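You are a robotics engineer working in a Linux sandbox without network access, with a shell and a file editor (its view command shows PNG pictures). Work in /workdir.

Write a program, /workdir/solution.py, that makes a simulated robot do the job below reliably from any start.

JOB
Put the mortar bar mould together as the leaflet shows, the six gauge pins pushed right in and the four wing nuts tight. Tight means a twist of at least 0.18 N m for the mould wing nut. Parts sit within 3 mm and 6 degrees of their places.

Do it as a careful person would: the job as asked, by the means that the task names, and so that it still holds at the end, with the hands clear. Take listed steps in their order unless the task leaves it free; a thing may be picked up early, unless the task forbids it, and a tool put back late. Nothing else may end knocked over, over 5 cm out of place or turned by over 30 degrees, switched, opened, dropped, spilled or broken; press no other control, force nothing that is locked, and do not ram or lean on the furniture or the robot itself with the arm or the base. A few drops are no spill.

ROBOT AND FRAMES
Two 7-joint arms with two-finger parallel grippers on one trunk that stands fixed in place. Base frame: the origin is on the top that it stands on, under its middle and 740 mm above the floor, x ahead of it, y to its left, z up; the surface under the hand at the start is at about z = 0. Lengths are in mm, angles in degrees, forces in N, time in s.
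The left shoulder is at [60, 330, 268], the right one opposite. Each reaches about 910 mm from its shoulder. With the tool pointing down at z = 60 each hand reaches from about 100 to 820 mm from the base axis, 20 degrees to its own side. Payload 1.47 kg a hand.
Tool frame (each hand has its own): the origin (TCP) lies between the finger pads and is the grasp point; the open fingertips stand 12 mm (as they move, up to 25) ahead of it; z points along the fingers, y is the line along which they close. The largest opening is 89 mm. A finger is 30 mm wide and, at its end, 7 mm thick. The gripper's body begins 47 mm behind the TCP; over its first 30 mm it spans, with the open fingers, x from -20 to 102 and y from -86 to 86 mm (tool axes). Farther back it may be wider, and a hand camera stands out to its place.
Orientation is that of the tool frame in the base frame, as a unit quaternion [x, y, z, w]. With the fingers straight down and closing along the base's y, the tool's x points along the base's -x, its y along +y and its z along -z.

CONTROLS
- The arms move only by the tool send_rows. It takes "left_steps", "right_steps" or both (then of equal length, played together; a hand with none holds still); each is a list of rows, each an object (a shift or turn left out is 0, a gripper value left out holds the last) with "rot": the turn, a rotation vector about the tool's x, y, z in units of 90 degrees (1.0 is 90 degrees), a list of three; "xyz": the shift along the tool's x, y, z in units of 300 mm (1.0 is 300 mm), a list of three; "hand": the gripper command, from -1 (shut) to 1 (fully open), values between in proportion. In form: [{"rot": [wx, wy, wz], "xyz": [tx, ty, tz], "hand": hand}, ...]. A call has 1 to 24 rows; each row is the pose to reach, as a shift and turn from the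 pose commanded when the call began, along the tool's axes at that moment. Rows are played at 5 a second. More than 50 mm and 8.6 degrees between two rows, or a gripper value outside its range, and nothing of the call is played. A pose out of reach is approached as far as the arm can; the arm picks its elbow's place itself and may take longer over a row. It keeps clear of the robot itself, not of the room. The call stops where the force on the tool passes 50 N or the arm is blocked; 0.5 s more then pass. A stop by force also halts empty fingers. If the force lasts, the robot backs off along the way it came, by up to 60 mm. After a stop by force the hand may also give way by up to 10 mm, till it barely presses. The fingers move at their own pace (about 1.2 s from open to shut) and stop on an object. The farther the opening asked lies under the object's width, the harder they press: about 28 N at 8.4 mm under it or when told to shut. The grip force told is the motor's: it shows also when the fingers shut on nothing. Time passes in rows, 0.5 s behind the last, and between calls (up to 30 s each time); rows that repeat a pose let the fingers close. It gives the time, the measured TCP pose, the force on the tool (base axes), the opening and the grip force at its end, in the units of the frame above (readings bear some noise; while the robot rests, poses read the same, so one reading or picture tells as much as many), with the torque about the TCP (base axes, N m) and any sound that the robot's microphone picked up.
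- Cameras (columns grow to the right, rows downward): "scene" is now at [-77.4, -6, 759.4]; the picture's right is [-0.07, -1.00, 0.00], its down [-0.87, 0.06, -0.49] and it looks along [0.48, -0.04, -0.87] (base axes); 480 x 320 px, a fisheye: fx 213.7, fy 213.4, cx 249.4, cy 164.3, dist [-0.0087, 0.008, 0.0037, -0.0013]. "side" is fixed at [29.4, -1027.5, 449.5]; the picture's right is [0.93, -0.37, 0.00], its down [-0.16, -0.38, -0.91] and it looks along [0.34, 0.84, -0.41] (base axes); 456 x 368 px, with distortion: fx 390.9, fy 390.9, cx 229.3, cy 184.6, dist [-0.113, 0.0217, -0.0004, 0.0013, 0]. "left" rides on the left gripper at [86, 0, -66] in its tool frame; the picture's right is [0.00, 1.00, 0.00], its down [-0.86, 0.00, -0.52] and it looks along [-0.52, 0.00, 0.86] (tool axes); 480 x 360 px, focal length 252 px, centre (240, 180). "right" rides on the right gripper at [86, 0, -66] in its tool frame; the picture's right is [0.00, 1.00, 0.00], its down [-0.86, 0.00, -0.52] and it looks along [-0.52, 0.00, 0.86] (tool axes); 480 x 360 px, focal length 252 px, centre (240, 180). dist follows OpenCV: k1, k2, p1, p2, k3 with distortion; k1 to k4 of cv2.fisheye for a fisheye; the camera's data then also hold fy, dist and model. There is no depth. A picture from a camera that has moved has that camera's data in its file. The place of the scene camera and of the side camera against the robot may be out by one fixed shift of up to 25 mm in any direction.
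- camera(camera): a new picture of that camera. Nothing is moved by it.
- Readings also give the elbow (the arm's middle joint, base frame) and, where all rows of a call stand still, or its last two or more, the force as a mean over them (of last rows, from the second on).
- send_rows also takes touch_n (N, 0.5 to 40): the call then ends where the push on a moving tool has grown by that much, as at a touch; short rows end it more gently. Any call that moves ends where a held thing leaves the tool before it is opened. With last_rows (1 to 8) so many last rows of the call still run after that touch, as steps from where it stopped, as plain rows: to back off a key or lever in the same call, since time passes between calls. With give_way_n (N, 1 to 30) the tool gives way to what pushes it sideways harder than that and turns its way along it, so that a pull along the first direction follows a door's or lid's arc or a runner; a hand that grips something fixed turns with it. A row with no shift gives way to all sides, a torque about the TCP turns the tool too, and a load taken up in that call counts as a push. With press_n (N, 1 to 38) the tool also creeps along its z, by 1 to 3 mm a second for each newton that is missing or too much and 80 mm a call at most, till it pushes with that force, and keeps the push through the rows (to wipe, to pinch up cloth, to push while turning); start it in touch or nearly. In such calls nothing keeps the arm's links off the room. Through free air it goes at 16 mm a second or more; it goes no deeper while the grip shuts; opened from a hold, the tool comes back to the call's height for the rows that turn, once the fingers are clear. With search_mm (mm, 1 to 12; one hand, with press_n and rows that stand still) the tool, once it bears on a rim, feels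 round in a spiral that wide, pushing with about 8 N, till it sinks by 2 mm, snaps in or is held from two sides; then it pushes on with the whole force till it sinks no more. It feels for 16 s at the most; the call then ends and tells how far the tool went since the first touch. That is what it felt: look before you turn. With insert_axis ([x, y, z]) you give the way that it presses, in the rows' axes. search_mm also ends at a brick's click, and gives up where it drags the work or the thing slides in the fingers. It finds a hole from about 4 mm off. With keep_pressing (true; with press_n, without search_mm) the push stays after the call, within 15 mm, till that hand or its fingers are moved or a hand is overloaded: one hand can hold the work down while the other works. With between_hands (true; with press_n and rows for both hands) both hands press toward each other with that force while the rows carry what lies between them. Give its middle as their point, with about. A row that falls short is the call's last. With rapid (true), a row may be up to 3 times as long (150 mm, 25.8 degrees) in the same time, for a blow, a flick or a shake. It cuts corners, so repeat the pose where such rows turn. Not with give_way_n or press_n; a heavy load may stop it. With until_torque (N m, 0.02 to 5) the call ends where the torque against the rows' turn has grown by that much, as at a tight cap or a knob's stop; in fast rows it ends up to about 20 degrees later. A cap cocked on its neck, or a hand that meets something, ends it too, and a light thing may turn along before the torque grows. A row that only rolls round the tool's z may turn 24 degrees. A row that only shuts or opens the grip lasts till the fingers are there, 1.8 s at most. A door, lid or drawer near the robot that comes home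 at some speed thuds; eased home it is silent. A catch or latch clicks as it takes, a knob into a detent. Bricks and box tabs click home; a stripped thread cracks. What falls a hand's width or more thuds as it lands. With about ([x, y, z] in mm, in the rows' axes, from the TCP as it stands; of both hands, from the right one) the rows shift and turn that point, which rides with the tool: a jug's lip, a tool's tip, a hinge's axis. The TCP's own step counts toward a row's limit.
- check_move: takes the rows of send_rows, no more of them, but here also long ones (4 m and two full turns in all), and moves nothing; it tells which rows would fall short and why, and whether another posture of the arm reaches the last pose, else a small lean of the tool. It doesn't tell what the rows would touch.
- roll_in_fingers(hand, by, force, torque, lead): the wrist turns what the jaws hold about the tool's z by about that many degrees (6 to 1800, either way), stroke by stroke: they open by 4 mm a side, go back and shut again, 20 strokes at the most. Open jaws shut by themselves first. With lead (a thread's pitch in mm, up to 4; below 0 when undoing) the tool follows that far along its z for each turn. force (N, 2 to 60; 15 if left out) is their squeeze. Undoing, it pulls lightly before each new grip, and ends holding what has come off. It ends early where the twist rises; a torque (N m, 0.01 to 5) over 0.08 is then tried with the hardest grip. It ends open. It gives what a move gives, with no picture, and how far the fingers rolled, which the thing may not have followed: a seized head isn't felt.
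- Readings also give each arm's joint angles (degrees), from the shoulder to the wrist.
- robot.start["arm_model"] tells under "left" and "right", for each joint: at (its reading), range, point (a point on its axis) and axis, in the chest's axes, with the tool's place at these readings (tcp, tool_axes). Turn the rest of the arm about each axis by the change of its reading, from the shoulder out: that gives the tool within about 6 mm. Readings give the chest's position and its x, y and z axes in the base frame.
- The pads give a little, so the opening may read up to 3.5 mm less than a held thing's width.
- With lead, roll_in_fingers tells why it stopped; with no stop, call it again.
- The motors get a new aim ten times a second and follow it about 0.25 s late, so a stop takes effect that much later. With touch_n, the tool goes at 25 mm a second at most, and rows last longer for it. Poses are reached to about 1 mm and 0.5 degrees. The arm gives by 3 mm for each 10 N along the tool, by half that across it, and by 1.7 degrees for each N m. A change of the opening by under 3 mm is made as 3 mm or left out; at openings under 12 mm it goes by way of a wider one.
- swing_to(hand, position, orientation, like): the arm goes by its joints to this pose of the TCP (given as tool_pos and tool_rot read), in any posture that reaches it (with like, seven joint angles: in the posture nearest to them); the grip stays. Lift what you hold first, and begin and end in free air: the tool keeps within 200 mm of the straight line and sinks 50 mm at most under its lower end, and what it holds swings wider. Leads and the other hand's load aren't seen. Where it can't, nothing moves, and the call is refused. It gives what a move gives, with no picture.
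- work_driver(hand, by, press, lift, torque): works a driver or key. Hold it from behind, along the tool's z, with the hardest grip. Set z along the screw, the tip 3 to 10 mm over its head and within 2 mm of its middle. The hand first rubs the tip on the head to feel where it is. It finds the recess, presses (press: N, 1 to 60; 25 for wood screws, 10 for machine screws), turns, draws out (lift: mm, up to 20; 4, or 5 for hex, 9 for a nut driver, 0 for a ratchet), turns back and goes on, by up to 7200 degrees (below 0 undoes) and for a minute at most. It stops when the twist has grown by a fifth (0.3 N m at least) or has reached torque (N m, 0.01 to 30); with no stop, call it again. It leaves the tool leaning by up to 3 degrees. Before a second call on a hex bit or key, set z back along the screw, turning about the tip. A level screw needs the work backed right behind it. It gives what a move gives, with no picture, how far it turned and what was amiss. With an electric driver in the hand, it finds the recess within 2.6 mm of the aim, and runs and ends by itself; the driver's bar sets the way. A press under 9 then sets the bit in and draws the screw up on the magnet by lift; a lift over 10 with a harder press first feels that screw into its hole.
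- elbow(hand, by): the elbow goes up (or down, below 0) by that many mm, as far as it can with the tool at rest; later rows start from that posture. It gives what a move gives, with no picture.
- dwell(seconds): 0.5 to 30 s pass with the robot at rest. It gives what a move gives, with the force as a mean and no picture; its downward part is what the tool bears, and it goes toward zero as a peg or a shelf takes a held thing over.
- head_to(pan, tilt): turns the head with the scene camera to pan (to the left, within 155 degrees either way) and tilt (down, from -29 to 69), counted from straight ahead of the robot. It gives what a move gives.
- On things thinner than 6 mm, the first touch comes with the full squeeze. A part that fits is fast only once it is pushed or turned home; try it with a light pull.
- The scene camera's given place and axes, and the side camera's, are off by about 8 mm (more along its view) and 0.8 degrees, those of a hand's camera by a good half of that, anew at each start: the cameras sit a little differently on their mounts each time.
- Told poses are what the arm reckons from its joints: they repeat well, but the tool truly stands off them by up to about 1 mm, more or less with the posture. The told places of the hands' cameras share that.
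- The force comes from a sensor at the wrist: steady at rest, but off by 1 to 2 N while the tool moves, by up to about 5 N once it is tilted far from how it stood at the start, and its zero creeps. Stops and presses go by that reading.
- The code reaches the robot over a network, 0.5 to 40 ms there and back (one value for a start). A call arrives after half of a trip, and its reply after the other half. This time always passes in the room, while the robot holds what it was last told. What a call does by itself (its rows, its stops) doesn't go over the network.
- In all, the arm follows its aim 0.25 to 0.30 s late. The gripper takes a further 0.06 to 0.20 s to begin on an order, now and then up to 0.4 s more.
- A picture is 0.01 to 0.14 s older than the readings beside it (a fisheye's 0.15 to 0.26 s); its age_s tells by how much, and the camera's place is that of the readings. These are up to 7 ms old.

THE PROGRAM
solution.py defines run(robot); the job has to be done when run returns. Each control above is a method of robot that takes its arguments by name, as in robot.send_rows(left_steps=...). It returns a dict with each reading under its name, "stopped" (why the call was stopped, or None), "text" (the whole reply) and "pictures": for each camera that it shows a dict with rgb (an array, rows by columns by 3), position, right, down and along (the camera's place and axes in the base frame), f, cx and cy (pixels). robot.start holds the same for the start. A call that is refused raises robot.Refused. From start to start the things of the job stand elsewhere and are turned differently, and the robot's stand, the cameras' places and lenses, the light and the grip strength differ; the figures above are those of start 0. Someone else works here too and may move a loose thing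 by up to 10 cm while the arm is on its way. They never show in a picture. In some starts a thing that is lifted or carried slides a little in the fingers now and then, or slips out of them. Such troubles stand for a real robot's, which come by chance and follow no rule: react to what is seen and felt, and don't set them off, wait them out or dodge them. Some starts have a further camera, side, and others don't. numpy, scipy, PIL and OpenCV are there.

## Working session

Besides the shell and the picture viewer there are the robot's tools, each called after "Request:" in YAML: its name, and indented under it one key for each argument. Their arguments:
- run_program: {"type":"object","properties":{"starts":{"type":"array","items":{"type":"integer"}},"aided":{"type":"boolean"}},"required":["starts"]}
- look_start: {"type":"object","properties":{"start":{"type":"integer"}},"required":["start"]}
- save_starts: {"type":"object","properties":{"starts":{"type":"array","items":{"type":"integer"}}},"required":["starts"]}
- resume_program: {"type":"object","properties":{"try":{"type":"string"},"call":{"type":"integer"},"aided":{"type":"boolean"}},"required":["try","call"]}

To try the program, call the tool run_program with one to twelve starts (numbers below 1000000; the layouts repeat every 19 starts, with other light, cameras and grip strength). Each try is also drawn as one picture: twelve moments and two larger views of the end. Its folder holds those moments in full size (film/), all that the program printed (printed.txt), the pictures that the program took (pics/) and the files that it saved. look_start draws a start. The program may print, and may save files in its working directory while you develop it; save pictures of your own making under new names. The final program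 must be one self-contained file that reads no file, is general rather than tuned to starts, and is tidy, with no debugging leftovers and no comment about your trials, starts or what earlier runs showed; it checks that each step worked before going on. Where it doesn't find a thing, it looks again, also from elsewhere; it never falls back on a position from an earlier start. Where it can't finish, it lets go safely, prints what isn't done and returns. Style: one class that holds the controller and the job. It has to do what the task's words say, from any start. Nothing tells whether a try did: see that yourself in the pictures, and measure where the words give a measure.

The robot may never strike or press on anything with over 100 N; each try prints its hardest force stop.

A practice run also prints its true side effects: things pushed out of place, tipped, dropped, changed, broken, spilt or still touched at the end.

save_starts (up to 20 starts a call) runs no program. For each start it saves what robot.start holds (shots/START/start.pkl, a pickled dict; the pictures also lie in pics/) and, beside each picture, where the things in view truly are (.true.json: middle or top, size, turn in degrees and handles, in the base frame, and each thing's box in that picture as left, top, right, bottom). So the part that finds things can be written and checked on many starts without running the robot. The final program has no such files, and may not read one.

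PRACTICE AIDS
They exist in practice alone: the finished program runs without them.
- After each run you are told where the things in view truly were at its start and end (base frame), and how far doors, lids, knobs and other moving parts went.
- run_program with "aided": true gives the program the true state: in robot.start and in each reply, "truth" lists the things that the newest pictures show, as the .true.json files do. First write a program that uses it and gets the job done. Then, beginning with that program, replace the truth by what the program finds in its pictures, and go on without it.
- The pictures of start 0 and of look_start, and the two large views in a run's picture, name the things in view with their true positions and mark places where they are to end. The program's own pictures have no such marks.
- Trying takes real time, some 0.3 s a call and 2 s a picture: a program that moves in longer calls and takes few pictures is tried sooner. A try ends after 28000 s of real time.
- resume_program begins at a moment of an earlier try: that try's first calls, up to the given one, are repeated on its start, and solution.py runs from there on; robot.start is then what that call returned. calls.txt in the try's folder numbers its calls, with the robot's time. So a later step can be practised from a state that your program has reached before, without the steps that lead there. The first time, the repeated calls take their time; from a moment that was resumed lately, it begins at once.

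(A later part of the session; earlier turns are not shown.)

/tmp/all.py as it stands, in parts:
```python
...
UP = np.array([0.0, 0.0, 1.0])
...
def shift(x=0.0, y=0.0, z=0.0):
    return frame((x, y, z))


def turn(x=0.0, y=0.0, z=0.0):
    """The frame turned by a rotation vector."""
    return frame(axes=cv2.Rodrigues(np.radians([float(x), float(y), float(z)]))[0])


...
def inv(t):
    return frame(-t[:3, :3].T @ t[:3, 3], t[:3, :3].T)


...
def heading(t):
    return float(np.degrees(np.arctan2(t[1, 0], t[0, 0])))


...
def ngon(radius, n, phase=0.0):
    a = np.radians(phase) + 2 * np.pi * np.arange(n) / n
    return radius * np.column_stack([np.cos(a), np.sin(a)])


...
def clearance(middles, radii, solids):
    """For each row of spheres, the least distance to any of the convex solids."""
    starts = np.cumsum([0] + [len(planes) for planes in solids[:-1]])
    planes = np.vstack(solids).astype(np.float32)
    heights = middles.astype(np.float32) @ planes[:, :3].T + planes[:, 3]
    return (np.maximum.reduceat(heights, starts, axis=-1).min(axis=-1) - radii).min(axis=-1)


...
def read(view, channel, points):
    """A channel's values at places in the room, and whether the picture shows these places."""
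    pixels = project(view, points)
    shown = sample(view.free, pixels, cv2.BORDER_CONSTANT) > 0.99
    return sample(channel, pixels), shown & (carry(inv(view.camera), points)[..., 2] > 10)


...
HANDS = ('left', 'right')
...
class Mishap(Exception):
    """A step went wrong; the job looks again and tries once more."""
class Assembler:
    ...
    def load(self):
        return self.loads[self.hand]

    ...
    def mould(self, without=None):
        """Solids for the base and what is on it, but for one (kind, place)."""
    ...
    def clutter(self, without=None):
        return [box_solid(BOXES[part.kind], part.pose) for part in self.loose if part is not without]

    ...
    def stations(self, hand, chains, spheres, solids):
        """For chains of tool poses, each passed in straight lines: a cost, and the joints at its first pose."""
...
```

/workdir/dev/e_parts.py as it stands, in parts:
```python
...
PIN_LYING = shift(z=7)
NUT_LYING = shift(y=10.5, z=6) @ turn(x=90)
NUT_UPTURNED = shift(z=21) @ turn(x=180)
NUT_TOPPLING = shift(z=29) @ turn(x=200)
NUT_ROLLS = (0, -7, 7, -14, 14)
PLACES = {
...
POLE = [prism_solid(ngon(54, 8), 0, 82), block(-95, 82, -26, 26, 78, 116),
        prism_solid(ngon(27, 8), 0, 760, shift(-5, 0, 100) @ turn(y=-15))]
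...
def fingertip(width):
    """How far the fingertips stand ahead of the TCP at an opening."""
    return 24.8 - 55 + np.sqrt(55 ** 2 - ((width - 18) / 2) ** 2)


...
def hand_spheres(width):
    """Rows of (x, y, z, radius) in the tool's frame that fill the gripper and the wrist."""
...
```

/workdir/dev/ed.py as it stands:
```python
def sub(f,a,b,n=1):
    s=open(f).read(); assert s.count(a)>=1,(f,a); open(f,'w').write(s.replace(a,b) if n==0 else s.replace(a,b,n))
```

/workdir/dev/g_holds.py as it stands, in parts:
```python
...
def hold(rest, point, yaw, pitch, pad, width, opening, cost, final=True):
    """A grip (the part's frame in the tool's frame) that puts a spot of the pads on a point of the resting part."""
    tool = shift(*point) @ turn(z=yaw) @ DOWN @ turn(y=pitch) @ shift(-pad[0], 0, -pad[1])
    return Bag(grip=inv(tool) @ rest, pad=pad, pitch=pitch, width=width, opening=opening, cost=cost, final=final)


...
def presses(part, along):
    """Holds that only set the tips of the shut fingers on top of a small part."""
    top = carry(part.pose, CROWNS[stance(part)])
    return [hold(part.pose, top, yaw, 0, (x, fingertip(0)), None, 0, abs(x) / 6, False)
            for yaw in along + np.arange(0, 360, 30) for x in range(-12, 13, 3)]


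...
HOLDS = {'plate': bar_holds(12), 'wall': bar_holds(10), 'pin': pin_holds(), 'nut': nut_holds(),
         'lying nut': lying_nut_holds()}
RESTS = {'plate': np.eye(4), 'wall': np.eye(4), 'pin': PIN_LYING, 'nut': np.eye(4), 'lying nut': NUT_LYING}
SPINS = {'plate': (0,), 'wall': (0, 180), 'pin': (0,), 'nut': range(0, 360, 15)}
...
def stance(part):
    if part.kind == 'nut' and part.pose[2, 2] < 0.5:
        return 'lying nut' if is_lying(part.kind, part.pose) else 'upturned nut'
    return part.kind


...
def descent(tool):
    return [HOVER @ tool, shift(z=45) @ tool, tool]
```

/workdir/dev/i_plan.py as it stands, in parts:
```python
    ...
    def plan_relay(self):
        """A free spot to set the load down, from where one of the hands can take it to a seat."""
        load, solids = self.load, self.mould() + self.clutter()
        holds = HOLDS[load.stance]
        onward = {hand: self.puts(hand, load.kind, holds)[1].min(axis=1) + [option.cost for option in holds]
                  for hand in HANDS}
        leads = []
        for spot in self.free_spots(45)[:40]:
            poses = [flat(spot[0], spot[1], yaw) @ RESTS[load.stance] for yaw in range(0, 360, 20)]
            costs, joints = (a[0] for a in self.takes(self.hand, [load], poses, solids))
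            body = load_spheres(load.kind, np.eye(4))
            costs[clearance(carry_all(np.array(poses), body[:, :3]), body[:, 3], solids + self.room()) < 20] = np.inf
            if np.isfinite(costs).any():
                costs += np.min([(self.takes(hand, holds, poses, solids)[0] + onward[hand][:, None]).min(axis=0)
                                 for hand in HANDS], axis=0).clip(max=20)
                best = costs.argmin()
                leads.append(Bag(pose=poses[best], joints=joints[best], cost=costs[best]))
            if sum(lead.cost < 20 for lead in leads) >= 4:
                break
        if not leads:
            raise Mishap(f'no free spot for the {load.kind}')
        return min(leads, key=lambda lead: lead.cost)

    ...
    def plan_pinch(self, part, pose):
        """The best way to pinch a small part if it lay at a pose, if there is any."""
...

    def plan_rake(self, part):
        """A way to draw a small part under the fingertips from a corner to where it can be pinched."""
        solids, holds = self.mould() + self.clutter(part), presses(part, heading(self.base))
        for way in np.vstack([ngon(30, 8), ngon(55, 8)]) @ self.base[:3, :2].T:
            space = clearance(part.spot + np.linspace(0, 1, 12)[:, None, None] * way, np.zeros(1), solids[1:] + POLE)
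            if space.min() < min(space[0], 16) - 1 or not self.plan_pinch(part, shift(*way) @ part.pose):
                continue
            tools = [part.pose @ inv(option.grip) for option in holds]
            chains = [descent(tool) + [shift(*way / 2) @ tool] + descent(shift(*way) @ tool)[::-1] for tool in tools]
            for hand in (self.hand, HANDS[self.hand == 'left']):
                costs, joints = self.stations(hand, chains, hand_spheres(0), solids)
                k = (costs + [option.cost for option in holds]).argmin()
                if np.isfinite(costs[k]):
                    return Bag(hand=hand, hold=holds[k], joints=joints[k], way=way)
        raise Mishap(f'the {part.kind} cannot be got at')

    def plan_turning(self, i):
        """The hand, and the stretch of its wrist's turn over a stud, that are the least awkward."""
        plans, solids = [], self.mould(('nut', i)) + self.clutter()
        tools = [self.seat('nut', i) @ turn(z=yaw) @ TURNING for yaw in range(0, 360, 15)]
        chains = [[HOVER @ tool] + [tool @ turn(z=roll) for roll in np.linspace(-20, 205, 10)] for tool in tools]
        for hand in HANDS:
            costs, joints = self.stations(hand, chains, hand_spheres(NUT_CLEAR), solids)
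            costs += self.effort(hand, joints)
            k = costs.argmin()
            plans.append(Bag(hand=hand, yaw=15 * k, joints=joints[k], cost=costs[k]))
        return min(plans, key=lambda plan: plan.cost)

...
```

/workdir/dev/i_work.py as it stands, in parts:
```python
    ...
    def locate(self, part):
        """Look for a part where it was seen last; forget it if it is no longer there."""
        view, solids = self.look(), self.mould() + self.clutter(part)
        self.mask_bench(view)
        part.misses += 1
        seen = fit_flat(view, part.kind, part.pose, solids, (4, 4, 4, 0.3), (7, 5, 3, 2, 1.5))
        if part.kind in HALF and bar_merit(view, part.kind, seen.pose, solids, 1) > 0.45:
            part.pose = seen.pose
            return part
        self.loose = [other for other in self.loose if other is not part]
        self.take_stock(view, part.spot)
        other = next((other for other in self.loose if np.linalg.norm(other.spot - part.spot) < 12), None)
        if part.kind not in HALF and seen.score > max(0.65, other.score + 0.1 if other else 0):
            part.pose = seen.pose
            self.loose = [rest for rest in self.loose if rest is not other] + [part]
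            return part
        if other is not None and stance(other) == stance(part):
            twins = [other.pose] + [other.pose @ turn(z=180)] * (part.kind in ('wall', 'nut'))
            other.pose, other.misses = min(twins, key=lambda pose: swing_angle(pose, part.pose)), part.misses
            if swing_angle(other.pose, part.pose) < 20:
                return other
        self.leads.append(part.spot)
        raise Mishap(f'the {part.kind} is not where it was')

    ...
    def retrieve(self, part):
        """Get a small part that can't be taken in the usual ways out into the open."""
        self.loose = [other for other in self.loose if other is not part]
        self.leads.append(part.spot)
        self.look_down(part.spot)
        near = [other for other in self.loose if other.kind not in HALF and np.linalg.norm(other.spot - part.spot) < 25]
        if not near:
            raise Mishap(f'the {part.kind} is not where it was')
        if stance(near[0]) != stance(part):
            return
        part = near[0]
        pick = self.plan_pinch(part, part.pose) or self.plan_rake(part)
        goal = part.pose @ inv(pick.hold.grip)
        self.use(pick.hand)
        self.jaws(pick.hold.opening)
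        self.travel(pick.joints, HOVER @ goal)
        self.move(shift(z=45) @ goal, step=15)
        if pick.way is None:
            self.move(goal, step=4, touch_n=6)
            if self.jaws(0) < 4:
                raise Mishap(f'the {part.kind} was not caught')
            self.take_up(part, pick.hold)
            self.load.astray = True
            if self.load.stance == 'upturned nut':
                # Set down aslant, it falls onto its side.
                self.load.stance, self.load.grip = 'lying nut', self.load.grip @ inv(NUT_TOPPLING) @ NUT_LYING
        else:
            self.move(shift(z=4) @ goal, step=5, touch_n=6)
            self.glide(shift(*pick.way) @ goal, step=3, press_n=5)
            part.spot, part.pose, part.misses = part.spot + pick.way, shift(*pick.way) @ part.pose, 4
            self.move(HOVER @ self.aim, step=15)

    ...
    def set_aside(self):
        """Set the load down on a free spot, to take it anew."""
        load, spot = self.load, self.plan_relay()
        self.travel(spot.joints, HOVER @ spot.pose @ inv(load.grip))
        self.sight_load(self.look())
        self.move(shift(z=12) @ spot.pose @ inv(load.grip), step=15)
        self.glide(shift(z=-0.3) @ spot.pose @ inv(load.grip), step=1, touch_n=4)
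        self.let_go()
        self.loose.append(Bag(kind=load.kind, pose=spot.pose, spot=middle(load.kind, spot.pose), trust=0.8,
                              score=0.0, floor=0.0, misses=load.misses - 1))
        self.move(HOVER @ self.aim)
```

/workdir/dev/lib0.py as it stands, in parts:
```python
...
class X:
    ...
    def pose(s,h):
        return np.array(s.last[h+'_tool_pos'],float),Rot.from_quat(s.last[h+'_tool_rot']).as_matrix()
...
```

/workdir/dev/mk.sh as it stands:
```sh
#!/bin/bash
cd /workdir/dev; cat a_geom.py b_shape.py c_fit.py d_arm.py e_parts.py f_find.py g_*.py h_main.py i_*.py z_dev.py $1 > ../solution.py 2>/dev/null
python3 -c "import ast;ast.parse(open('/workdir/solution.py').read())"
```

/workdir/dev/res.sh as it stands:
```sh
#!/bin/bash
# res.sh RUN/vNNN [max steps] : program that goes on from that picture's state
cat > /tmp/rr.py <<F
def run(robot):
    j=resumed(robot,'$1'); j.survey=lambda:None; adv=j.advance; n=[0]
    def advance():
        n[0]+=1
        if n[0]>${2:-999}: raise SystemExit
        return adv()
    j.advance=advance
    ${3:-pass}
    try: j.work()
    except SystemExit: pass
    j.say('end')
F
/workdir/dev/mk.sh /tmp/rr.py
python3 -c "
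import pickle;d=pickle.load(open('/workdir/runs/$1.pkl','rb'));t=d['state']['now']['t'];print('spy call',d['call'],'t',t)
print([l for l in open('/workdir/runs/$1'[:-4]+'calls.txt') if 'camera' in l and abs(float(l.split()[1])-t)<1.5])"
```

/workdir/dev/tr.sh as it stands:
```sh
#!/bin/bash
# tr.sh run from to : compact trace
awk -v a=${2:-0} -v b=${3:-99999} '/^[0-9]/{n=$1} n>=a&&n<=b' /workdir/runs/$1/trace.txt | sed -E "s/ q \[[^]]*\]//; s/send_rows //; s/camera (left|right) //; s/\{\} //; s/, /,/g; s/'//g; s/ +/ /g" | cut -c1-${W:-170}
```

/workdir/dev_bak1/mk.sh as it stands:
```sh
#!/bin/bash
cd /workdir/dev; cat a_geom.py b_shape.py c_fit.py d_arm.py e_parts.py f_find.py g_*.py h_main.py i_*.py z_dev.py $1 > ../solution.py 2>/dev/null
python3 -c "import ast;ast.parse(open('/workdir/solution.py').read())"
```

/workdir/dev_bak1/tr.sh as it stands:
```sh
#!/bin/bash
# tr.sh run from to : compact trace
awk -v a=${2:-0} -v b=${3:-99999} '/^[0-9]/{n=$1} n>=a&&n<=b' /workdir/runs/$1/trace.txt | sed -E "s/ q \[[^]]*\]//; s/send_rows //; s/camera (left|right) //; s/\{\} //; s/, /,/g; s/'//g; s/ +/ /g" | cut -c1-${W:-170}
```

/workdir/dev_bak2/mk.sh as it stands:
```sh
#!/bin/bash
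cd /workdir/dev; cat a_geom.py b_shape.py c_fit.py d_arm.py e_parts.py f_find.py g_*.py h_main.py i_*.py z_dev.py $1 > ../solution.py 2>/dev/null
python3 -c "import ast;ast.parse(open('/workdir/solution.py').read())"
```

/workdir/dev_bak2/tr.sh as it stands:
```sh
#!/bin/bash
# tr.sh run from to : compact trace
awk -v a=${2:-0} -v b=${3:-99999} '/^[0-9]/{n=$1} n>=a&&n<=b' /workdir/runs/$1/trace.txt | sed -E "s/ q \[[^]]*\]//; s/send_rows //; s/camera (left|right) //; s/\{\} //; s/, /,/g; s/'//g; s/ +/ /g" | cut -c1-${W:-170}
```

Request:
resume_program:
  try: "030_start9"
  call: 836
  aided: true

```text
start 9: the program ran to its end; ended at 1519 s after 23 calls; force stops 0; side effects: none; picture: runs/034_start9/film.png
truly, at the start (base frame, mm): mould base middle [465.0, -18.0, 33.0], turned -179.0 degrees; end plate middle [643.0, 115.0, 20.0], turned -175.0 degrees; gauge pin middle [653.0, -109.0, 7.0], turned 167.0 degrees; gauge pin middle [704.0, -23.0, 7.0], turned -33.0 degrees; gauge pin middle [752.0, -169.0, 7.0], turned 14.0 degrees; mould wall middle [794.0, 207.0, 20.0], turned 108.0 degrees; mould wall middle [861.0, 18.0, 20.0], turned 169.0 degrees; end plate middle [290.0, 17.0, 20.0], turned 170.0 degrees; gauge pin middle [166.0, -153.0, 7.0], turned -1.0 degrees; gauge pin middle [316.0, -139.0, 7.0], turned 17.0 degrees; mould wall middle [225.0, 224.0, 20.0], turned 100.0 degrees; mould wall middle [100.0, -16.0, 20.0], turned 75.0 degrees; mould wing nut middle [480.0, -175.0, 6.0], turned 29.0 degrees; mould wing nut middle [684.0, -196.0, 11.0], turned -157.0 degrees; mould wing nut middle [334.0, -188.0, 6.0], turned 100.0 degrees; mould wing nut middle [240.0, -185.0, 6.0], turned -43.0 degrees
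truly, at the end (base frame, mm): mould base middle [465.0, -18.0, 33.0], turned -179.0 degrees; end plate middle [379.0, -20.0, 32.0], turned 1.0 degrees; gauge pin middle [552.0, 33.0, 32.0], turned -179.0 degrees; gauge pin middle [376.0, 30.0, 32.0], turned 1.0 degrees; gauge pin middle [553.0, -67.0, 32.0], turned -179.0 degrees; mould wall middle [466.0, -93.0, 32.0], turned 1.0 degrees; mould wall middle [465.0, -43.0, 32.0], turned -179.0 degrees; end plate middle [550.0, -17.0, 32.0], turned -179.0 degrees; gauge pin middle [340.0, 33.0, 7.0], turned 160.0 degrees; gauge pin middle [377.0, -70.0, 32.0], turned 1.0 degrees; gauge pin middle [377.0, -20.0, 32.0], turned 1.0 degrees; mould wall middle [464.0, 57.0, 32.0], turned -179.0 degrees; mould wall middle [464.0, 7.0, 32.0], turned 1.0 degrees; mould wing nut middle [237.0, -4.0, 11.0], turned 144.0 degrees; mould wing nut middle [549.0, 74.0, 69.0], turned -142.0 degrees; mould wing nut middle [377.0, 71.0, 69.0], turned 31.0 degrees
Giving up: advance did not succeed
Not done: 1 x nut not fitted, 4 x nut not tight
```

```bash
cd /workdir/dev; W=190 ./tr.sh 034_start9 0 999 | head -70
```

```text
1 swing_to right 0 t 1479.3 [432.3,-1.4,153.0] F [-0.6,-0.6,0.3] T [0.09,-0.08,0.03] w 87.6 0.1 
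2 right 1 t 1480.1 [431.8,-1.3,153.4] F [-0.5,-0.6,0.4] T [0.1,-0.05,0.02] w 87.6 0.1 
3 v001 [search,look_down,look_at]
 # mould 0.89 614 [ 0.2 1.66 0.32 -0.28 0.31 0.42 0.02 -0.13 0.42 -0.06] err[ 0.1 0.6 -33.3] yaw-0.3 tilt0
4 swing_to right 0 t 1483.0 [358.0,175.5,249.3] F [-0.3,0.3,0.3] T [-0.02,-0.04,0.0] w 87.6 0.1 
5 v002 [advance,fit_next,search]
 # STEP fit_next (nut,) False 1483.0
 # RETRIEVE upturned nut [268. -4. 10.] 0.0 0 [5 t=1483.0 real=7]
6 swing_to right 0 t 1484.9 [230.3,59.1,180.0] F [-0.4,-0.5,-0.3] T [0.05,-0.06,0.03] w 87.6 0.1 
7 right 1 t 1485.6 [230.5,59.6,180.2] F [-0.4,-0.2,0.1] T [0.04,-0.05,0.02] w 87.6 0.2 
8 v003 [retrieve,look_down,look_at]
 # mould 0.86 347 [-0.17 -0.47 -0.07 0.04 0.16 -0.1 -0.01 -0.05 -0. 0. ] err[ -0. 0.1 -33. ] yaw-0.3 tilt0
9 right 1 t 1489.0 [230.7,59.7,181.4] F [-0.7,-0.2,0.0] T [0.04,-0.09,0.04] w 23.6 0.1 
10 swing_to right 0 t 1490.6 [266.1,-5.0,125.2] F [-0.2,-0.4,0.2] T [0.08,-0.03,-0.02] w 23.6 0.0 
11 right 4 t 1491.9 [266.5,-4.6,70.3] F [-0.6,-0.2,0.3] T [0.03,-0.1,-0.02] w 23.6 0.0 
12 right 12 {touch_n: 6} t 1494.8 [266.5,-4.1,25.7] F [-0.2,-0.4,0.7] T [0.08,-0.04,-0.02] w 23.6 0.1 
13 right 1 t 1496.2 [266.5,-4.1,25.7] F [-0.2,-0.3,0.5] T [0.06,-0.05,-0.02] w 12.0 27.8 
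14 right 7 t 1498.1 [265.8,-4.7,125.3] F [-0.7,-0.6,-0.3] T [0.1,-0.12,-0.02] w 12.0 28.2 
 # STEP fit_next (nut,) False 1498.1
 # ASIDE lying nut True 1 [14 t=1498.1 real=24]
15 swing_to right 0 t 1503.0 [294.2,19.1,138.0] F [-0.4,-0.8,-0.3] T [0.12,-0.08,-0.02] w 12.0 27.4 
16 swing_to right 0 t 1504.2 [241.3,1.6,133.0] F [0.2,0.0,-0.4] T [0.02,0.02,-0.04] w 12.0 28.2 
17 v004 [deliver,set_aside,set_aside]
 # load nut 0.30 74 ASTRAY [-1.2 0. -0. -0. 0. 0. -0.9] same err[ 0.9 4. -13.3] yaw-0.2 tilt159
18 right 6 t 1506.0 [241.7,1.7,45.3] F [-0.3,-0.1,0.1] T [0.05,-0.06,-0.01] w 12.0 28.2 
19 right 13 {touch_n: 4} t 1509.1 [241.7,1.5,32.8] F [-0.7,0.0,0.2] T [0.04,-0.13,0.02] w 12.0 27.9 
20 right 1 t 1510.3 [241.7,1.5,32.8] F [-0.8,-0.1,0.5] T [0.06,-0.14,0.02] w 23.9 0.0 
21 right 3 t 1511.4 [241.5,1.9,134.0] F [-0.2,-0.2,0.7] T [0.06,-0.08,-0.02] w 23.9 0.0 
 # STEP fit_next (nut,) False 1511.4
 # MISHAP ValueError(high - low < 0) [advance,fit_next,plan,numpy.random._generator.Generator.uniform,numpy.random._common.cont,numpy.random._common.check_constraint]
Traceback (most recent call last):
 File "solution.py",line 2266,in persist
 if step(*arguments) is not False:
 ~~~~^^^^^^^^^^^^
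 File "solution.py",line 2470,in advance
 return adv()
 File "solution.py",line 2432,in advance
 st=s.next_step(); r=super().advance(); print( # STEP,st[0].__name__,st[1:],r,s.now[t],file=s.robot.f,flush=True); return r
 ~~~~~~~~~~~~~~~^^
 File "solution.py",line 2346,in advance
 return step(*arguments)
 File "solution.py",line 2286,in fit_next
 pick = self.plan(kind)
 File "solution.py",line 1568,in plan
 cost += min(onward[hand,stance(part)][k],20) + 3 * part.misses + self.dice.uniform(0,part.misses)
 ~~~~~~~~~~~~~~~~~^^^^^^^^^^^^^^^^
 File "numpy/random/_generator.pyx",line 1098,in numpy.random._generator.Generator.uniform
 File "numpy/random/_common.pyx",line 635,in numpy.random._common.cont
 File "numpy/random/_common.pyx",line 433,in numpy.random._common.check_constraint
ValueError: high - low < 0
 # MISHAP ValueError(high - low < 0) [advance,fit_next,plan,numpy.random._generator.Generator.uniform,numpy.random._common.cont,numpy.random._common.check_constraint]
Traceback (most recent call last):
 File "solution.py",line 2266,in persist
 if step(*arguments) is not False:
 ~~~~^^^^^^^^^^^^
 File "solution.py",line 2470,in advance
 return adv()
 File "solution.py",line 2432,in advance
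 st=s.next_step(); r=super().advance(); print( # STEP,st[0].__name__,st[1:],r,s.now[t],file=s.robot.f,flush=True); return r
 ~~~~~~~~~~~~~~~^^
 File "solution.py",line 2346,in advance
 return step(*arguments)
 File "solution.py",line 2286,in fit_next
 pick = self.plan(kind)
 File "solution.py",line 1568,in plan
 cost += min(onward[hand,stance(part)][k],20) + 3 * part.misses + self.dice.uniform(0,part.misses)
 ~~~~~~~~~~~~~~~~~^^^^^^^^^^^^^^^^
 File "numpy/random/_generator.pyx",line 1098,in numpy.random._generator.Generator.uniform
 File "numpy/random/_common.pyx",line 635,in numpy.random._common.cont
 File "numpy/random/_common.pyx",line 433,in numpy.random._common.check_constraint
```

```bash
cd /workdir/dev; python3 - <<'E'
from ed import sub
sub('e_parts.py',"NUT_TOPPLING = shift(z=29) @ turn(x=200)\n","")
sub('i_work.py',"misses=load.misses - 1","misses=max(load.misses - 1, 0)")
sub('i_work.py',"""            if self.load.stance == 'upturned nut':
                # Set down aslant, it falls onto its side.
                self.load.stance, self.load.grip = 'lying nut', self.load.grip @ inv(NUT_TOPPLING) @ NUT_LYING
""","")
sub('g_holds.py',"RESTS = {'plate': np.eye(4), 'wall': np.eye(4), 'pin': PIN_LYING, 'nut': np.eye(4), 'lying nut': NUT_LYING}",
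"RESTS = {'plate': np.eye(4), 'wall': np.eye(4), 'pin': PIN_LYING, 'nut': np.eye(4), 'lying nut': NUT_LYING,\n         'upturned nut': NUT_UPTURNED}")
sub('i_plan.py',"        holds = HOLDS[load.stance]\n","        holds = HOLDS.get(load.stance, HOLDS[load.kind])\n")
s=open('i_plan.py').read()
a=s.index("    def plan_rake"); b=s.index("    def plan_turning")
s=s[:a]+'''    def plan_stroke(self, part, holds, way, **options):
        """The best of some holds from which the shut fingers can go a way sideways, if there is any."""
        tools = [part.pose @ inv(option.grip) for option in holds]
        chains = [descent(tool) + [shift(*way / 2) @ tool] + descent(shift(*way) @ tool)[::-1] for tool in tools]
        for hand in (self.hand, HANDS[self.hand == 'left']):
            costs, joints = self.stations(hand, chains, hand_spheres(0), self.mould() + self.clutter(part))
            k = (costs + [option.cost for option in holds]).argmin()
            if np.isfinite(costs[k]):
                return Bag(hand=hand, hold=holds[k], joints=joints[k], way=way, options=options)
        return None

    def plan_topple(self, part):
        """A way to push over a nut that stands on its wings."""
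        for way in self.dice.permutation(np.outer((32, -32), part.pose[:3, 1])):
            holds = [hold(part.pose, part.spot + 3 * UP - 0.6 * way, heading(part.pose) + yaw, pitch,
                          (0, fingertip(0)), None, 0, abs(pitch) / 20) for yaw in (0, 180) for pitch in (0, 20, -20)]
            stroke = self.plan_stroke(part, holds, way, touch_n=6)
            if stroke:
                return stroke
        return None

    def plan_rake(self, part):
        """A way to draw a small part under the fingertips from a corner to where it can be pinched."""
        solids = self.mould()[1:] + self.clutter(part) + POLE
        for way in np.vstack([ngon(30, 8), ngon(55, 8)]) @ self.base[:3, :2].T:
            space = clearance(part.spot + np.linspace(0, 1, 12)[:, None, None] * way, np.zeros(1), solids)
            if space.min() > min(space[0], 16) - 1 and self.plan_pinch(part, shift(*way) @ part.pose):
                stroke = self.plan_stroke(part, presses(part, heading(self.base)), way, press_n=5)
                if stroke:
                    return stroke
        raise Mishap(f'the {part.kind} cannot be got at')

'''+s[b:]
open('i_plan.py','w').write(s)
sub('i_work.py',"""        pick = self.plan_pinch(part, part.pose) or self.plan_rake(part)
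""","""        pick = self.plan_topple(part) if stance(part) == 'upturned nut' and not part.floor else None
        pick = pick or self.plan_pinch(part, part.pose) or self.plan_rake(part)
""")
sub('i_work.py',"step=3, press_n=5)","step=3, **pick.options)")
sub('i_work.py',"""        if stance(near[0]) != stance(part):
            return
        part = near[0]
""","""        part = near[0]
""")
sub('i_work.py',"""            part.spot, part.pose, part.misses = part.spot + pick.way, shift(*pick.way) @ part.pose, 4
""","""            self.loose = [other for other in self.loose if other is not part]
            self.leads.append(part.spot + pick.way)
""")
E
sed -n '/def retrieve/,/def make_room/p' i_work.py
```

```text
    def retrieve(self, part):
        """Get a small part that can't be taken in the usual ways out into the open."""
        self.loose = [other for other in self.loose if other is not part]
        self.leads.append(part.spot)
        self.look_down(part.spot)
        near = [other for other in self.loose if other.kind not in HALF and np.linalg.norm(other.spot - part.spot) < 25]
        if not near:
            raise Mishap(f'the {part.kind} is not where it was')
        part = near[0]
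        pick = self.plan_topple(part) if stance(part) == 'upturned nut' and not part.floor else None
        pick = pick or self.plan_pinch(part, part.pose) or self.plan_rake(part)
        goal = part.pose @ inv(pick.hold.grip)
        self.use(pick.hand)
        self.jaws(pick.hold.opening)
        self.travel(pick.joints, HOVER @ goal)
        self.move(shift(z=45) @ goal, step=15)
        if pick.way is None:
            self.move(goal, step=4, touch_n=6)
            if self.jaws(0) < 4:
                raise Mishap(f'the {part.kind} was not caught')
            self.take_up(part, pick.hold)
            self.load.astray = True
        else:
            self.move(shift(z=4) @ goal, step=5, touch_n=6)
            self.glide(shift(*pick.way) @ goal, step=3, **pick.options)
            self.loose = [other for other in self.loose if other is not part]
            self.leads.append(part.spot + pick.way)
            self.move(HOVER @ self.aim, step=15)

    def make_room(self, kind):
```

```bash
cd /workdir/dev; ./res.sh 030_start9/v186 999
```

```text
spy call 837 t 1476.0
['836 1476.0 s camera\n']
```

Request:
resume_program:
  try: "030_start9"
  call: 836
  aided: true

```text
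start 9: the program ran to its end; ended at 1810 s after 218 calls; force stops 0; side effects: none; picture: runs/035_start9/film.png
truly, at the start (base frame, mm): mould base middle [465.0, -18.0, 33.0], turned -179.0 degrees; end plate middle [643.0, 115.0, 20.0], turned -175.0 degrees; gauge pin middle [653.0, -109.0, 7.0], turned 167.0 degrees; gauge pin middle [704.0, -23.0, 7.0], turned -33.0 degrees; gauge pin middle [752.0, -169.0, 7.0], turned 14.0 degrees; mould wall middle [794.0, 207.0, 20.0], turned 108.0 degrees; mould wall middle [861.0, 18.0, 20.0], turned 169.0 degrees; end plate middle [290.0, 17.0, 20.0], turned 170.0 degrees; gauge pin middle [166.0, -153.0, 7.0], turned -1.0 degrees; gauge pin middle [316.0, -139.0, 7.0], turned 17.0 degrees; mould wall middle [225.0, 224.0, 20.0], turned 100.0 degrees; mould wall middle [100.0, -16.0, 20.0], turned 75.0 degrees; mould wing nut middle [480.0, -175.0, 6.0], turned 29.0 degrees; mould wing nut middle [684.0, -196.0, 11.0], turned -157.0 degrees; mould wing nut middle [334.0, -188.0, 6.0], turned 100.0 degrees; mould wing nut middle [240.0, -185.0, 6.0], turned -43.0 degrees
truly, at the end (base frame, mm): mould base middle [465.0, -18.0, 33.0], turned -179.0 degrees; end plate middle [379.0, -20.0, 32.0], turned 1.0 degrees; gauge pin middle [552.0, 33.0, 32.0], turned -179.0 degrees; gauge pin middle [376.0, 30.0, 32.0], turned 1.0 degrees; gauge pin middle [553.0, -67.0, 32.0], turned -179.0 degrees; mould wall middle [466.0, -93.0, 32.0], turned 1.0 degrees; mould wall middle [465.0, -43.0, 32.0], turned -179.0 degrees; end plate middle [550.0, -17.0, 32.0], turned -179.0 degrees; gauge pin middle [340.0, 33.0, 7.0], turned 160.0 degrees; gauge pin middle [377.0, -70.0, 32.0], turned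 1.0 degrees; gauge pin middle [377.0, -20.0, 32.0], turned 1.0 degrees; mould wall middle [464.0, 57.0, 32.0], turned -179.0 degrees; mould wall middle [464.0, 7.0, 32.0], turned 1.0 degrees; mould wing nut middle [238.0, -3.0, 6.0], turned 151.0 degrees; mould wing nut middle [549.0, 74.0, 69.0], turned -142.0 degrees; mould wing nut middle [377.0, 71.0, 69.0], turned 31.0 degrees
Giving up: advance did not succeed
Not done: 1 x nut not fitted, 4 x nut not tight
```

```bash
cd /workdir/dev; W=170 ./tr.sh 035_start9 0 999 | grep -E "#" | grep -v "# mould" | cut -c1-150 | head -70; W=150 ./tr.sh 035_start9 8 45
```

```text
 # STEP fit_next (nut,) False 1483.1
 # RETRIEVE upturned nut [267. -5. 10.] 0.0 0 [5 t=1483.1 real=8]
 # STEP fit_next (nut,) False 1498.2
 # PICK right lying nut [253. -17. 6.] -35 50 True 4.0
 # load nut 0.29 155 ASTRAY [ 0.9 -0. 0. -0.1 -0.7 1.5 -3.1] same err[-0.1 -1. 0. ] yaw-1.2 tilt113
 # ASIDE lying nut True 1 [35 t=1527.3 real=58]
 # load nut 0.31 155 ASTRAY [ 1. -0. 0. -0.1 -0.7 1.4 -3.5] same err[-0.2 -0.4 -0. ] yaw-1.1 tilt113
 # STEP fit_next (nut,) False 1540.7
 # PICK right lying nut [240. 0. 6.] -35 50 True 3.1
 # MISHAP Mishap(the nut is not clear to see) [advance,fit_next,pick_up,pick_up,grasp]
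 # PICK right lying nut [241. 1. 6.] -35 50 True 6.9
 # load nut 0.33 156 ASTRAY [ 1.2 0. 0. 0. -0.4 -0.5 0.8] same err[ 1.4 2.3 -0.3] yaw-1.8 tilt113
 # ASIDE lying nut True 1 [64 t=1567.5 real=114]
 # load nut 0.35 156 ASTRAY [ 1.3 0. 0. 0.1 0. -0.4 1.8] same err[ 2. 1.8 -0.3] yaw-2.1 tilt113
 # STEP fit_next (nut,) False 1580.5
 # PICK right lying nut [240. 0. 6.] -35 50 True 6.5
 # MISHAP Mishap(the nut was not caught) [advance,fit_next,pick_up,pick_up,grasp]
 # PICK right lying nut [238. -2. 6.] -35 50 True 10.0
 # MISHAP Mishap(the nut is not where it was) [advance,fit_next,pick_up,pick_up,grasp,locate]
 # PICK right lying nut [226. -1. 6.] -35 50 True 12.5
 # load nut 0.31 157 ASTRAY [ 2.3 0.1 0. -0.1 -1.3 -0.8 -0.6] same err[-0.5 0.6 0.3] yaw-1.2 tilt114
 # ASIDE lying nut True 1 [103 t=1623.2 real=185]
 # load nut 0.26 160 ASTRAY [-0.4 -0.1 0. -0. -0.6 0.2 0.1] same err[-0.2 0.2 0.2] yaw-1.1 tilt114
 # STEP fit_next (nut,) False 1635.9
 # PICK left lying nut [240. 0. 6.] -35 50 True 13.9
 # load nut 0.35 160 ASTRAY [ 1.3 0.1 0. -0. -0.6 -1. -0. ] same err[1.1 2.1 0.3] yaw-5.3 tilt114
 # ASIDE lying nut True 1 [127 t=1660.7 real=234]
 # load nut 0.37 172 ASTRAY [ 1.4 0.1 0. -0.1 -0.2 1. -4. ] same err[ 0.8 2.4 -0.1] yaw-5.0 tilt114
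 # STEP fit_next (nut,) False 1673.2
 # PICK right lying nut [240. 0. 6.] -35 50 True 14.0
 # MISHAP Mishap(the nut is not clear to see) [advance,fit_next,pick_up,pick_up,grasp]
 # RETRIEVE lying nut [238. -2. 6.] 0.0 4 [144 t=1691.1 real=274]
 # STEP fit_next (nut,) False 1709.7
 # ASIDE lying nut True 1 [155 t=1709.7 real=296]
 # load nut 0.29 139 ASTRAY [-0.1 -0. -0. -0. -0. -0.8 0.1] same err[1.8 0.5 0. ] yaw-7.1 tilt113
 # STEP fit_next (nut,) False 1725.4
 # PICK right lying nut [240. 40. 6.] -35 50 True 3.3
 # load nut 0.36 154 ASTRAY [ 0.4 -0. -0. 0. -1.2 -1.1 2.3] same err[-1.8 -0.2 0.6] yaw1.8 tilt114
 # ASIDE lying nut True 1 [177 t=1746.1 real=348]
 # load nut 0.31 159 ASTRAY [-0.2 0.1 -0. -0. -0.3 -0.6 -0.7] same err[ 1.1 2.3 -0. ] yaw0.8 tilt111
 # STEP fit_next (nut,) False 1761.7
 # PICK right lying nut [240. 0. 6.] -35 50 True 3.1
 # MISHAP Mishap(the nut is not clear to see) [advance,fit_next,pick_up,pick_up,grasp]
 # PICK right lying nut [238. -1. 6.] -35 50 True 7.2
 # load nut 0.32 162 ASTRAY [-0.6 0.1 -0. -0.1 0.3 -1.1 -0.5] same err[ 1.7 2.7 -0.2] yaw-10.2 tilt114
 # ASIDE lying nut True 1 [207 t=1789.1 real=406]
 # load nut 0.31 160 ASTRAY [-0. 0.1 -0. -0. -0.5 -0.5 -0.4] same err[0.6 2.4 0. ] yaw-10.2 tilt113
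 # STEP fit_next (nut,) False 1802.9
 # PICK right lying nut [240. 0. 6.] -35 50 True 6.3
 # MISHAP Mishap(the nut is not where it was) [advance,fit_next,pick_up,pick_up,grasp,locate]
 # end [218 t=1809.6 real=436]
8 v003 [retrieve,look_down,look_at]
 # mould 0.85 347 [ 0.17 -0.24 -0.06 0. 0.15 -0.14 -0.01 -0.05 -0. 0. ] err[ 0.2 0.1 -33. ] yaw-0.3 tilt0
9 right 1 t 1488.2 [230.4,59.4,180.7] F [-0.5,-0.4,0.1] T [0.07,-0.05,0.03] w 0.0 23.0 
10 swing_to right 0 t 1489.8 [278.9,10.0,137.2] F [-0.6,0.2,0.1] T [0.01,-0.1,-0.02] w 0.0 22.8 
11 right 4 t 1491.2 [278.8,10.0,81.8] F [-0.4,-0.4,0.2] T [0.06,-0.08,-0.02] w 0.0 22.6 
12 right 9 {touch_n: 6} t 1493.5 [278.4,10.4,41.6] F [-0.5,0.0,0.3] T [0.02,-0.09,-0.02] w 0.0 21.7 
13 right 11 {touch_n: 6} t 1496.2 [257.4,-13.5,37.2] F [-0.3,0.0,-0.1] T [0.01,-0.05,-0.01] w 0.0 23.0 
14 right 7 t 1498.2 [256.7,-13.7,137.2] F [-0.7,-0.7,-0.1] T [0.12,-0.11,-0.02] w 0.0 22.2 
 # STEP fit_next (nut,) False 1498.2
15 right 1 t 1500.5 [257.2,-13.5,137.1] F [-0.5,-0.7,0.1] T [0.13,-0.08,-0.02] w 87.6 0.0 
16 swing_to right 0 t 1502.4 [431.1,-8.4,154.4] F [-0.2,-0.2,0.4] T [0.05,-0.02,0.0] w 87.6 0.2 
17 right 1 t 1503.9 [432.5,-8.5,154.4] F [-0.2,-0.3,0.1] T [0.06,-0.03,0.0] w 87.6 0.0 
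18 v004 [search,look_down,look_at]
 # mould 0.91 597 [-0.14 0.35 0.05 -0.43 0.28 0.4 0.01 -0.09 0.4 -0.04] err[ 0. 0.4 -33.4] yaw-0.3 tilt0
19 swing_to right 0 t 1507.7 [191.1,141.7,249.1] F [-0.4,-0.6,0.0] T [0.08,-0.06,0.03] w 87.6 0.0 
20 v005 [advance,fit_next,search]
 # PICK right lying nut [253. -17. 6.] -35 50 True 4.0
21 right 1 t 1510.3 [189.7,141.8,249.0] F [-0.3,-0.3,-0.1] T [0.05,-0.05,0.0] w 69.5 0.1 
22 swing_to right 0 t 1512.7 [257.7,-12.5,128.0] F [-0.1,-0.3,0.4] T [0.08,-0.05,-0.05] w 69.5 0.1 
23 v006 [pick_up,grasp,locate]
24 right 1 t 1514.2 [257.6,-12.4,128.0] F [-0.1,-0.3,0.4] T [0.08,-0.05,-0.05] w 49.6 0.0 
25 right 4 t 1515.5 [257.8,-13.9,68.1] F [-0.3,-0.1,0.3] T [0.04,-0.06,-0.01] w 49.6 0.1 
26 v007 [pick_up,pick_up,grasp]
27 right 1 t 1516.6 [258.0,-13.6,60.1] F [-0.4,-0.4,0.6] T [0.11,-0.1,-0.02] w 49.6 0.1 
28 right 1 t 1517.9 [258.0,-13.7,60.1] F [-0.4,-0.4,0.6] T [0.1,-0.1,-0.01] w 17.7 0.1 
29 right 7 {touch_n: 6} t 1519.9 [258.4,-13.7,36.1] F [0.0,0.1,2.1] T [0.03,-0.05,-0.01] w 17.7 0.1 
30 right 5 t 1521.4 [258.1,-14.0,45.4] F [-0.4,-0.1,0.3] T [0.05,-0.09,-0.01] w 17.7 0.2 
31 right 1 t 1522.7 [258.1,-14.0,45.4] F [-0.6,-0.1,0.3] T [0.05,-0.1,0.0] w 49.6 0.0 
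32 right 4 {touch_n: 6} t 1524.1 [258.4,-13.6,27.8] F [-0.2,0.1,0.4] T [0.04,-0.07,-0.01] w 49.6 0.1 
33 right 1 t 1525.4 [257.8,-13.3,29.2] F [-1.7,0.4,3.5] T [0.03,-0.03,-0.01] w 35.9 27.7 
34 right 7 t 1527.3 [257.8,-13.3,129.2] F [-0.5,0.0,-0.1] T [0.03,-0.08,0.0] w 35.9 28.1 
35 v008 [fit_next,pick_up,pick_up]
 # load nut 0.29 155 ASTRAY [ 0.9 -0. 0. -0.1 -0.7 1.5 -3.1] same err[-0.1 -1. 0. ] yaw-1.2 tilt113
 # ASIDE lying nut True 1 [35 t=1527.3 real=58]
36 swing_to right 0 t 1533.5 [244.8,6.3,129.3] F [-0.4,0.4,0.0] T [0.0,-0.07,0.02] w 35.9 28.1 
37 v009 [deliver,set_aside,set_aside]
 # load nut 0.31 155 ASTRAY [ 1. -0. 0. -0.1 -0.7 1.4 -3.5] same err[-0.2 -0.4 -0. ] yaw-1.1 tilt113
38 right 6 t 1535.3 [245.3,5.5,40.8] F [-0.5,-0.3,0.3] T [0.08,-0.1,-0.01] w 35.9 28.0 
39 right 13 {touch_n: 4} t 1538.5 [245.4,5.8,29.2] F [-0.3,-0.3,1.0] T [0.06,-0.04,-0.02] w 35.9 27.6 
40 right 1 t 1539.6 [245.3,5.7,27.9] F [-0.2,0.0,0.0] T [0.03,-0.05,-0.01] w 50.0 0.0 
41 right 3 t 1540.7 [245.5,5.4,129.2] F [-0.3,0.1,0.5] T [0.04,-0.08,-0.02] w 50.0 0.1 
 # STEP fit_next (nut,) False 1540.7
 # PICK right lying nut [240. 0. 6.] -35 50 True 3.1
42 right 1 t 1542.5 [245.5,5.3,128.7] F [-0.2,0.0,0.2] T [0.03,-0.05,-0.02] w 69.9 0.0 
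43 swing_to right 0 t 1543.2 [244.1,5.6,127.7] F [-0.2,0.0,0.3] T [0.05,-0.07,-0.01] w 69.9 0.0 
44 v010 [pick_up,grasp,locate]
45 right 1 t 1544.9 [244.2,5.5,127.7] F [-0.3,-0.1,0.3] T [0.06,-0.07,-0.02] w 50.0 0.0 
```

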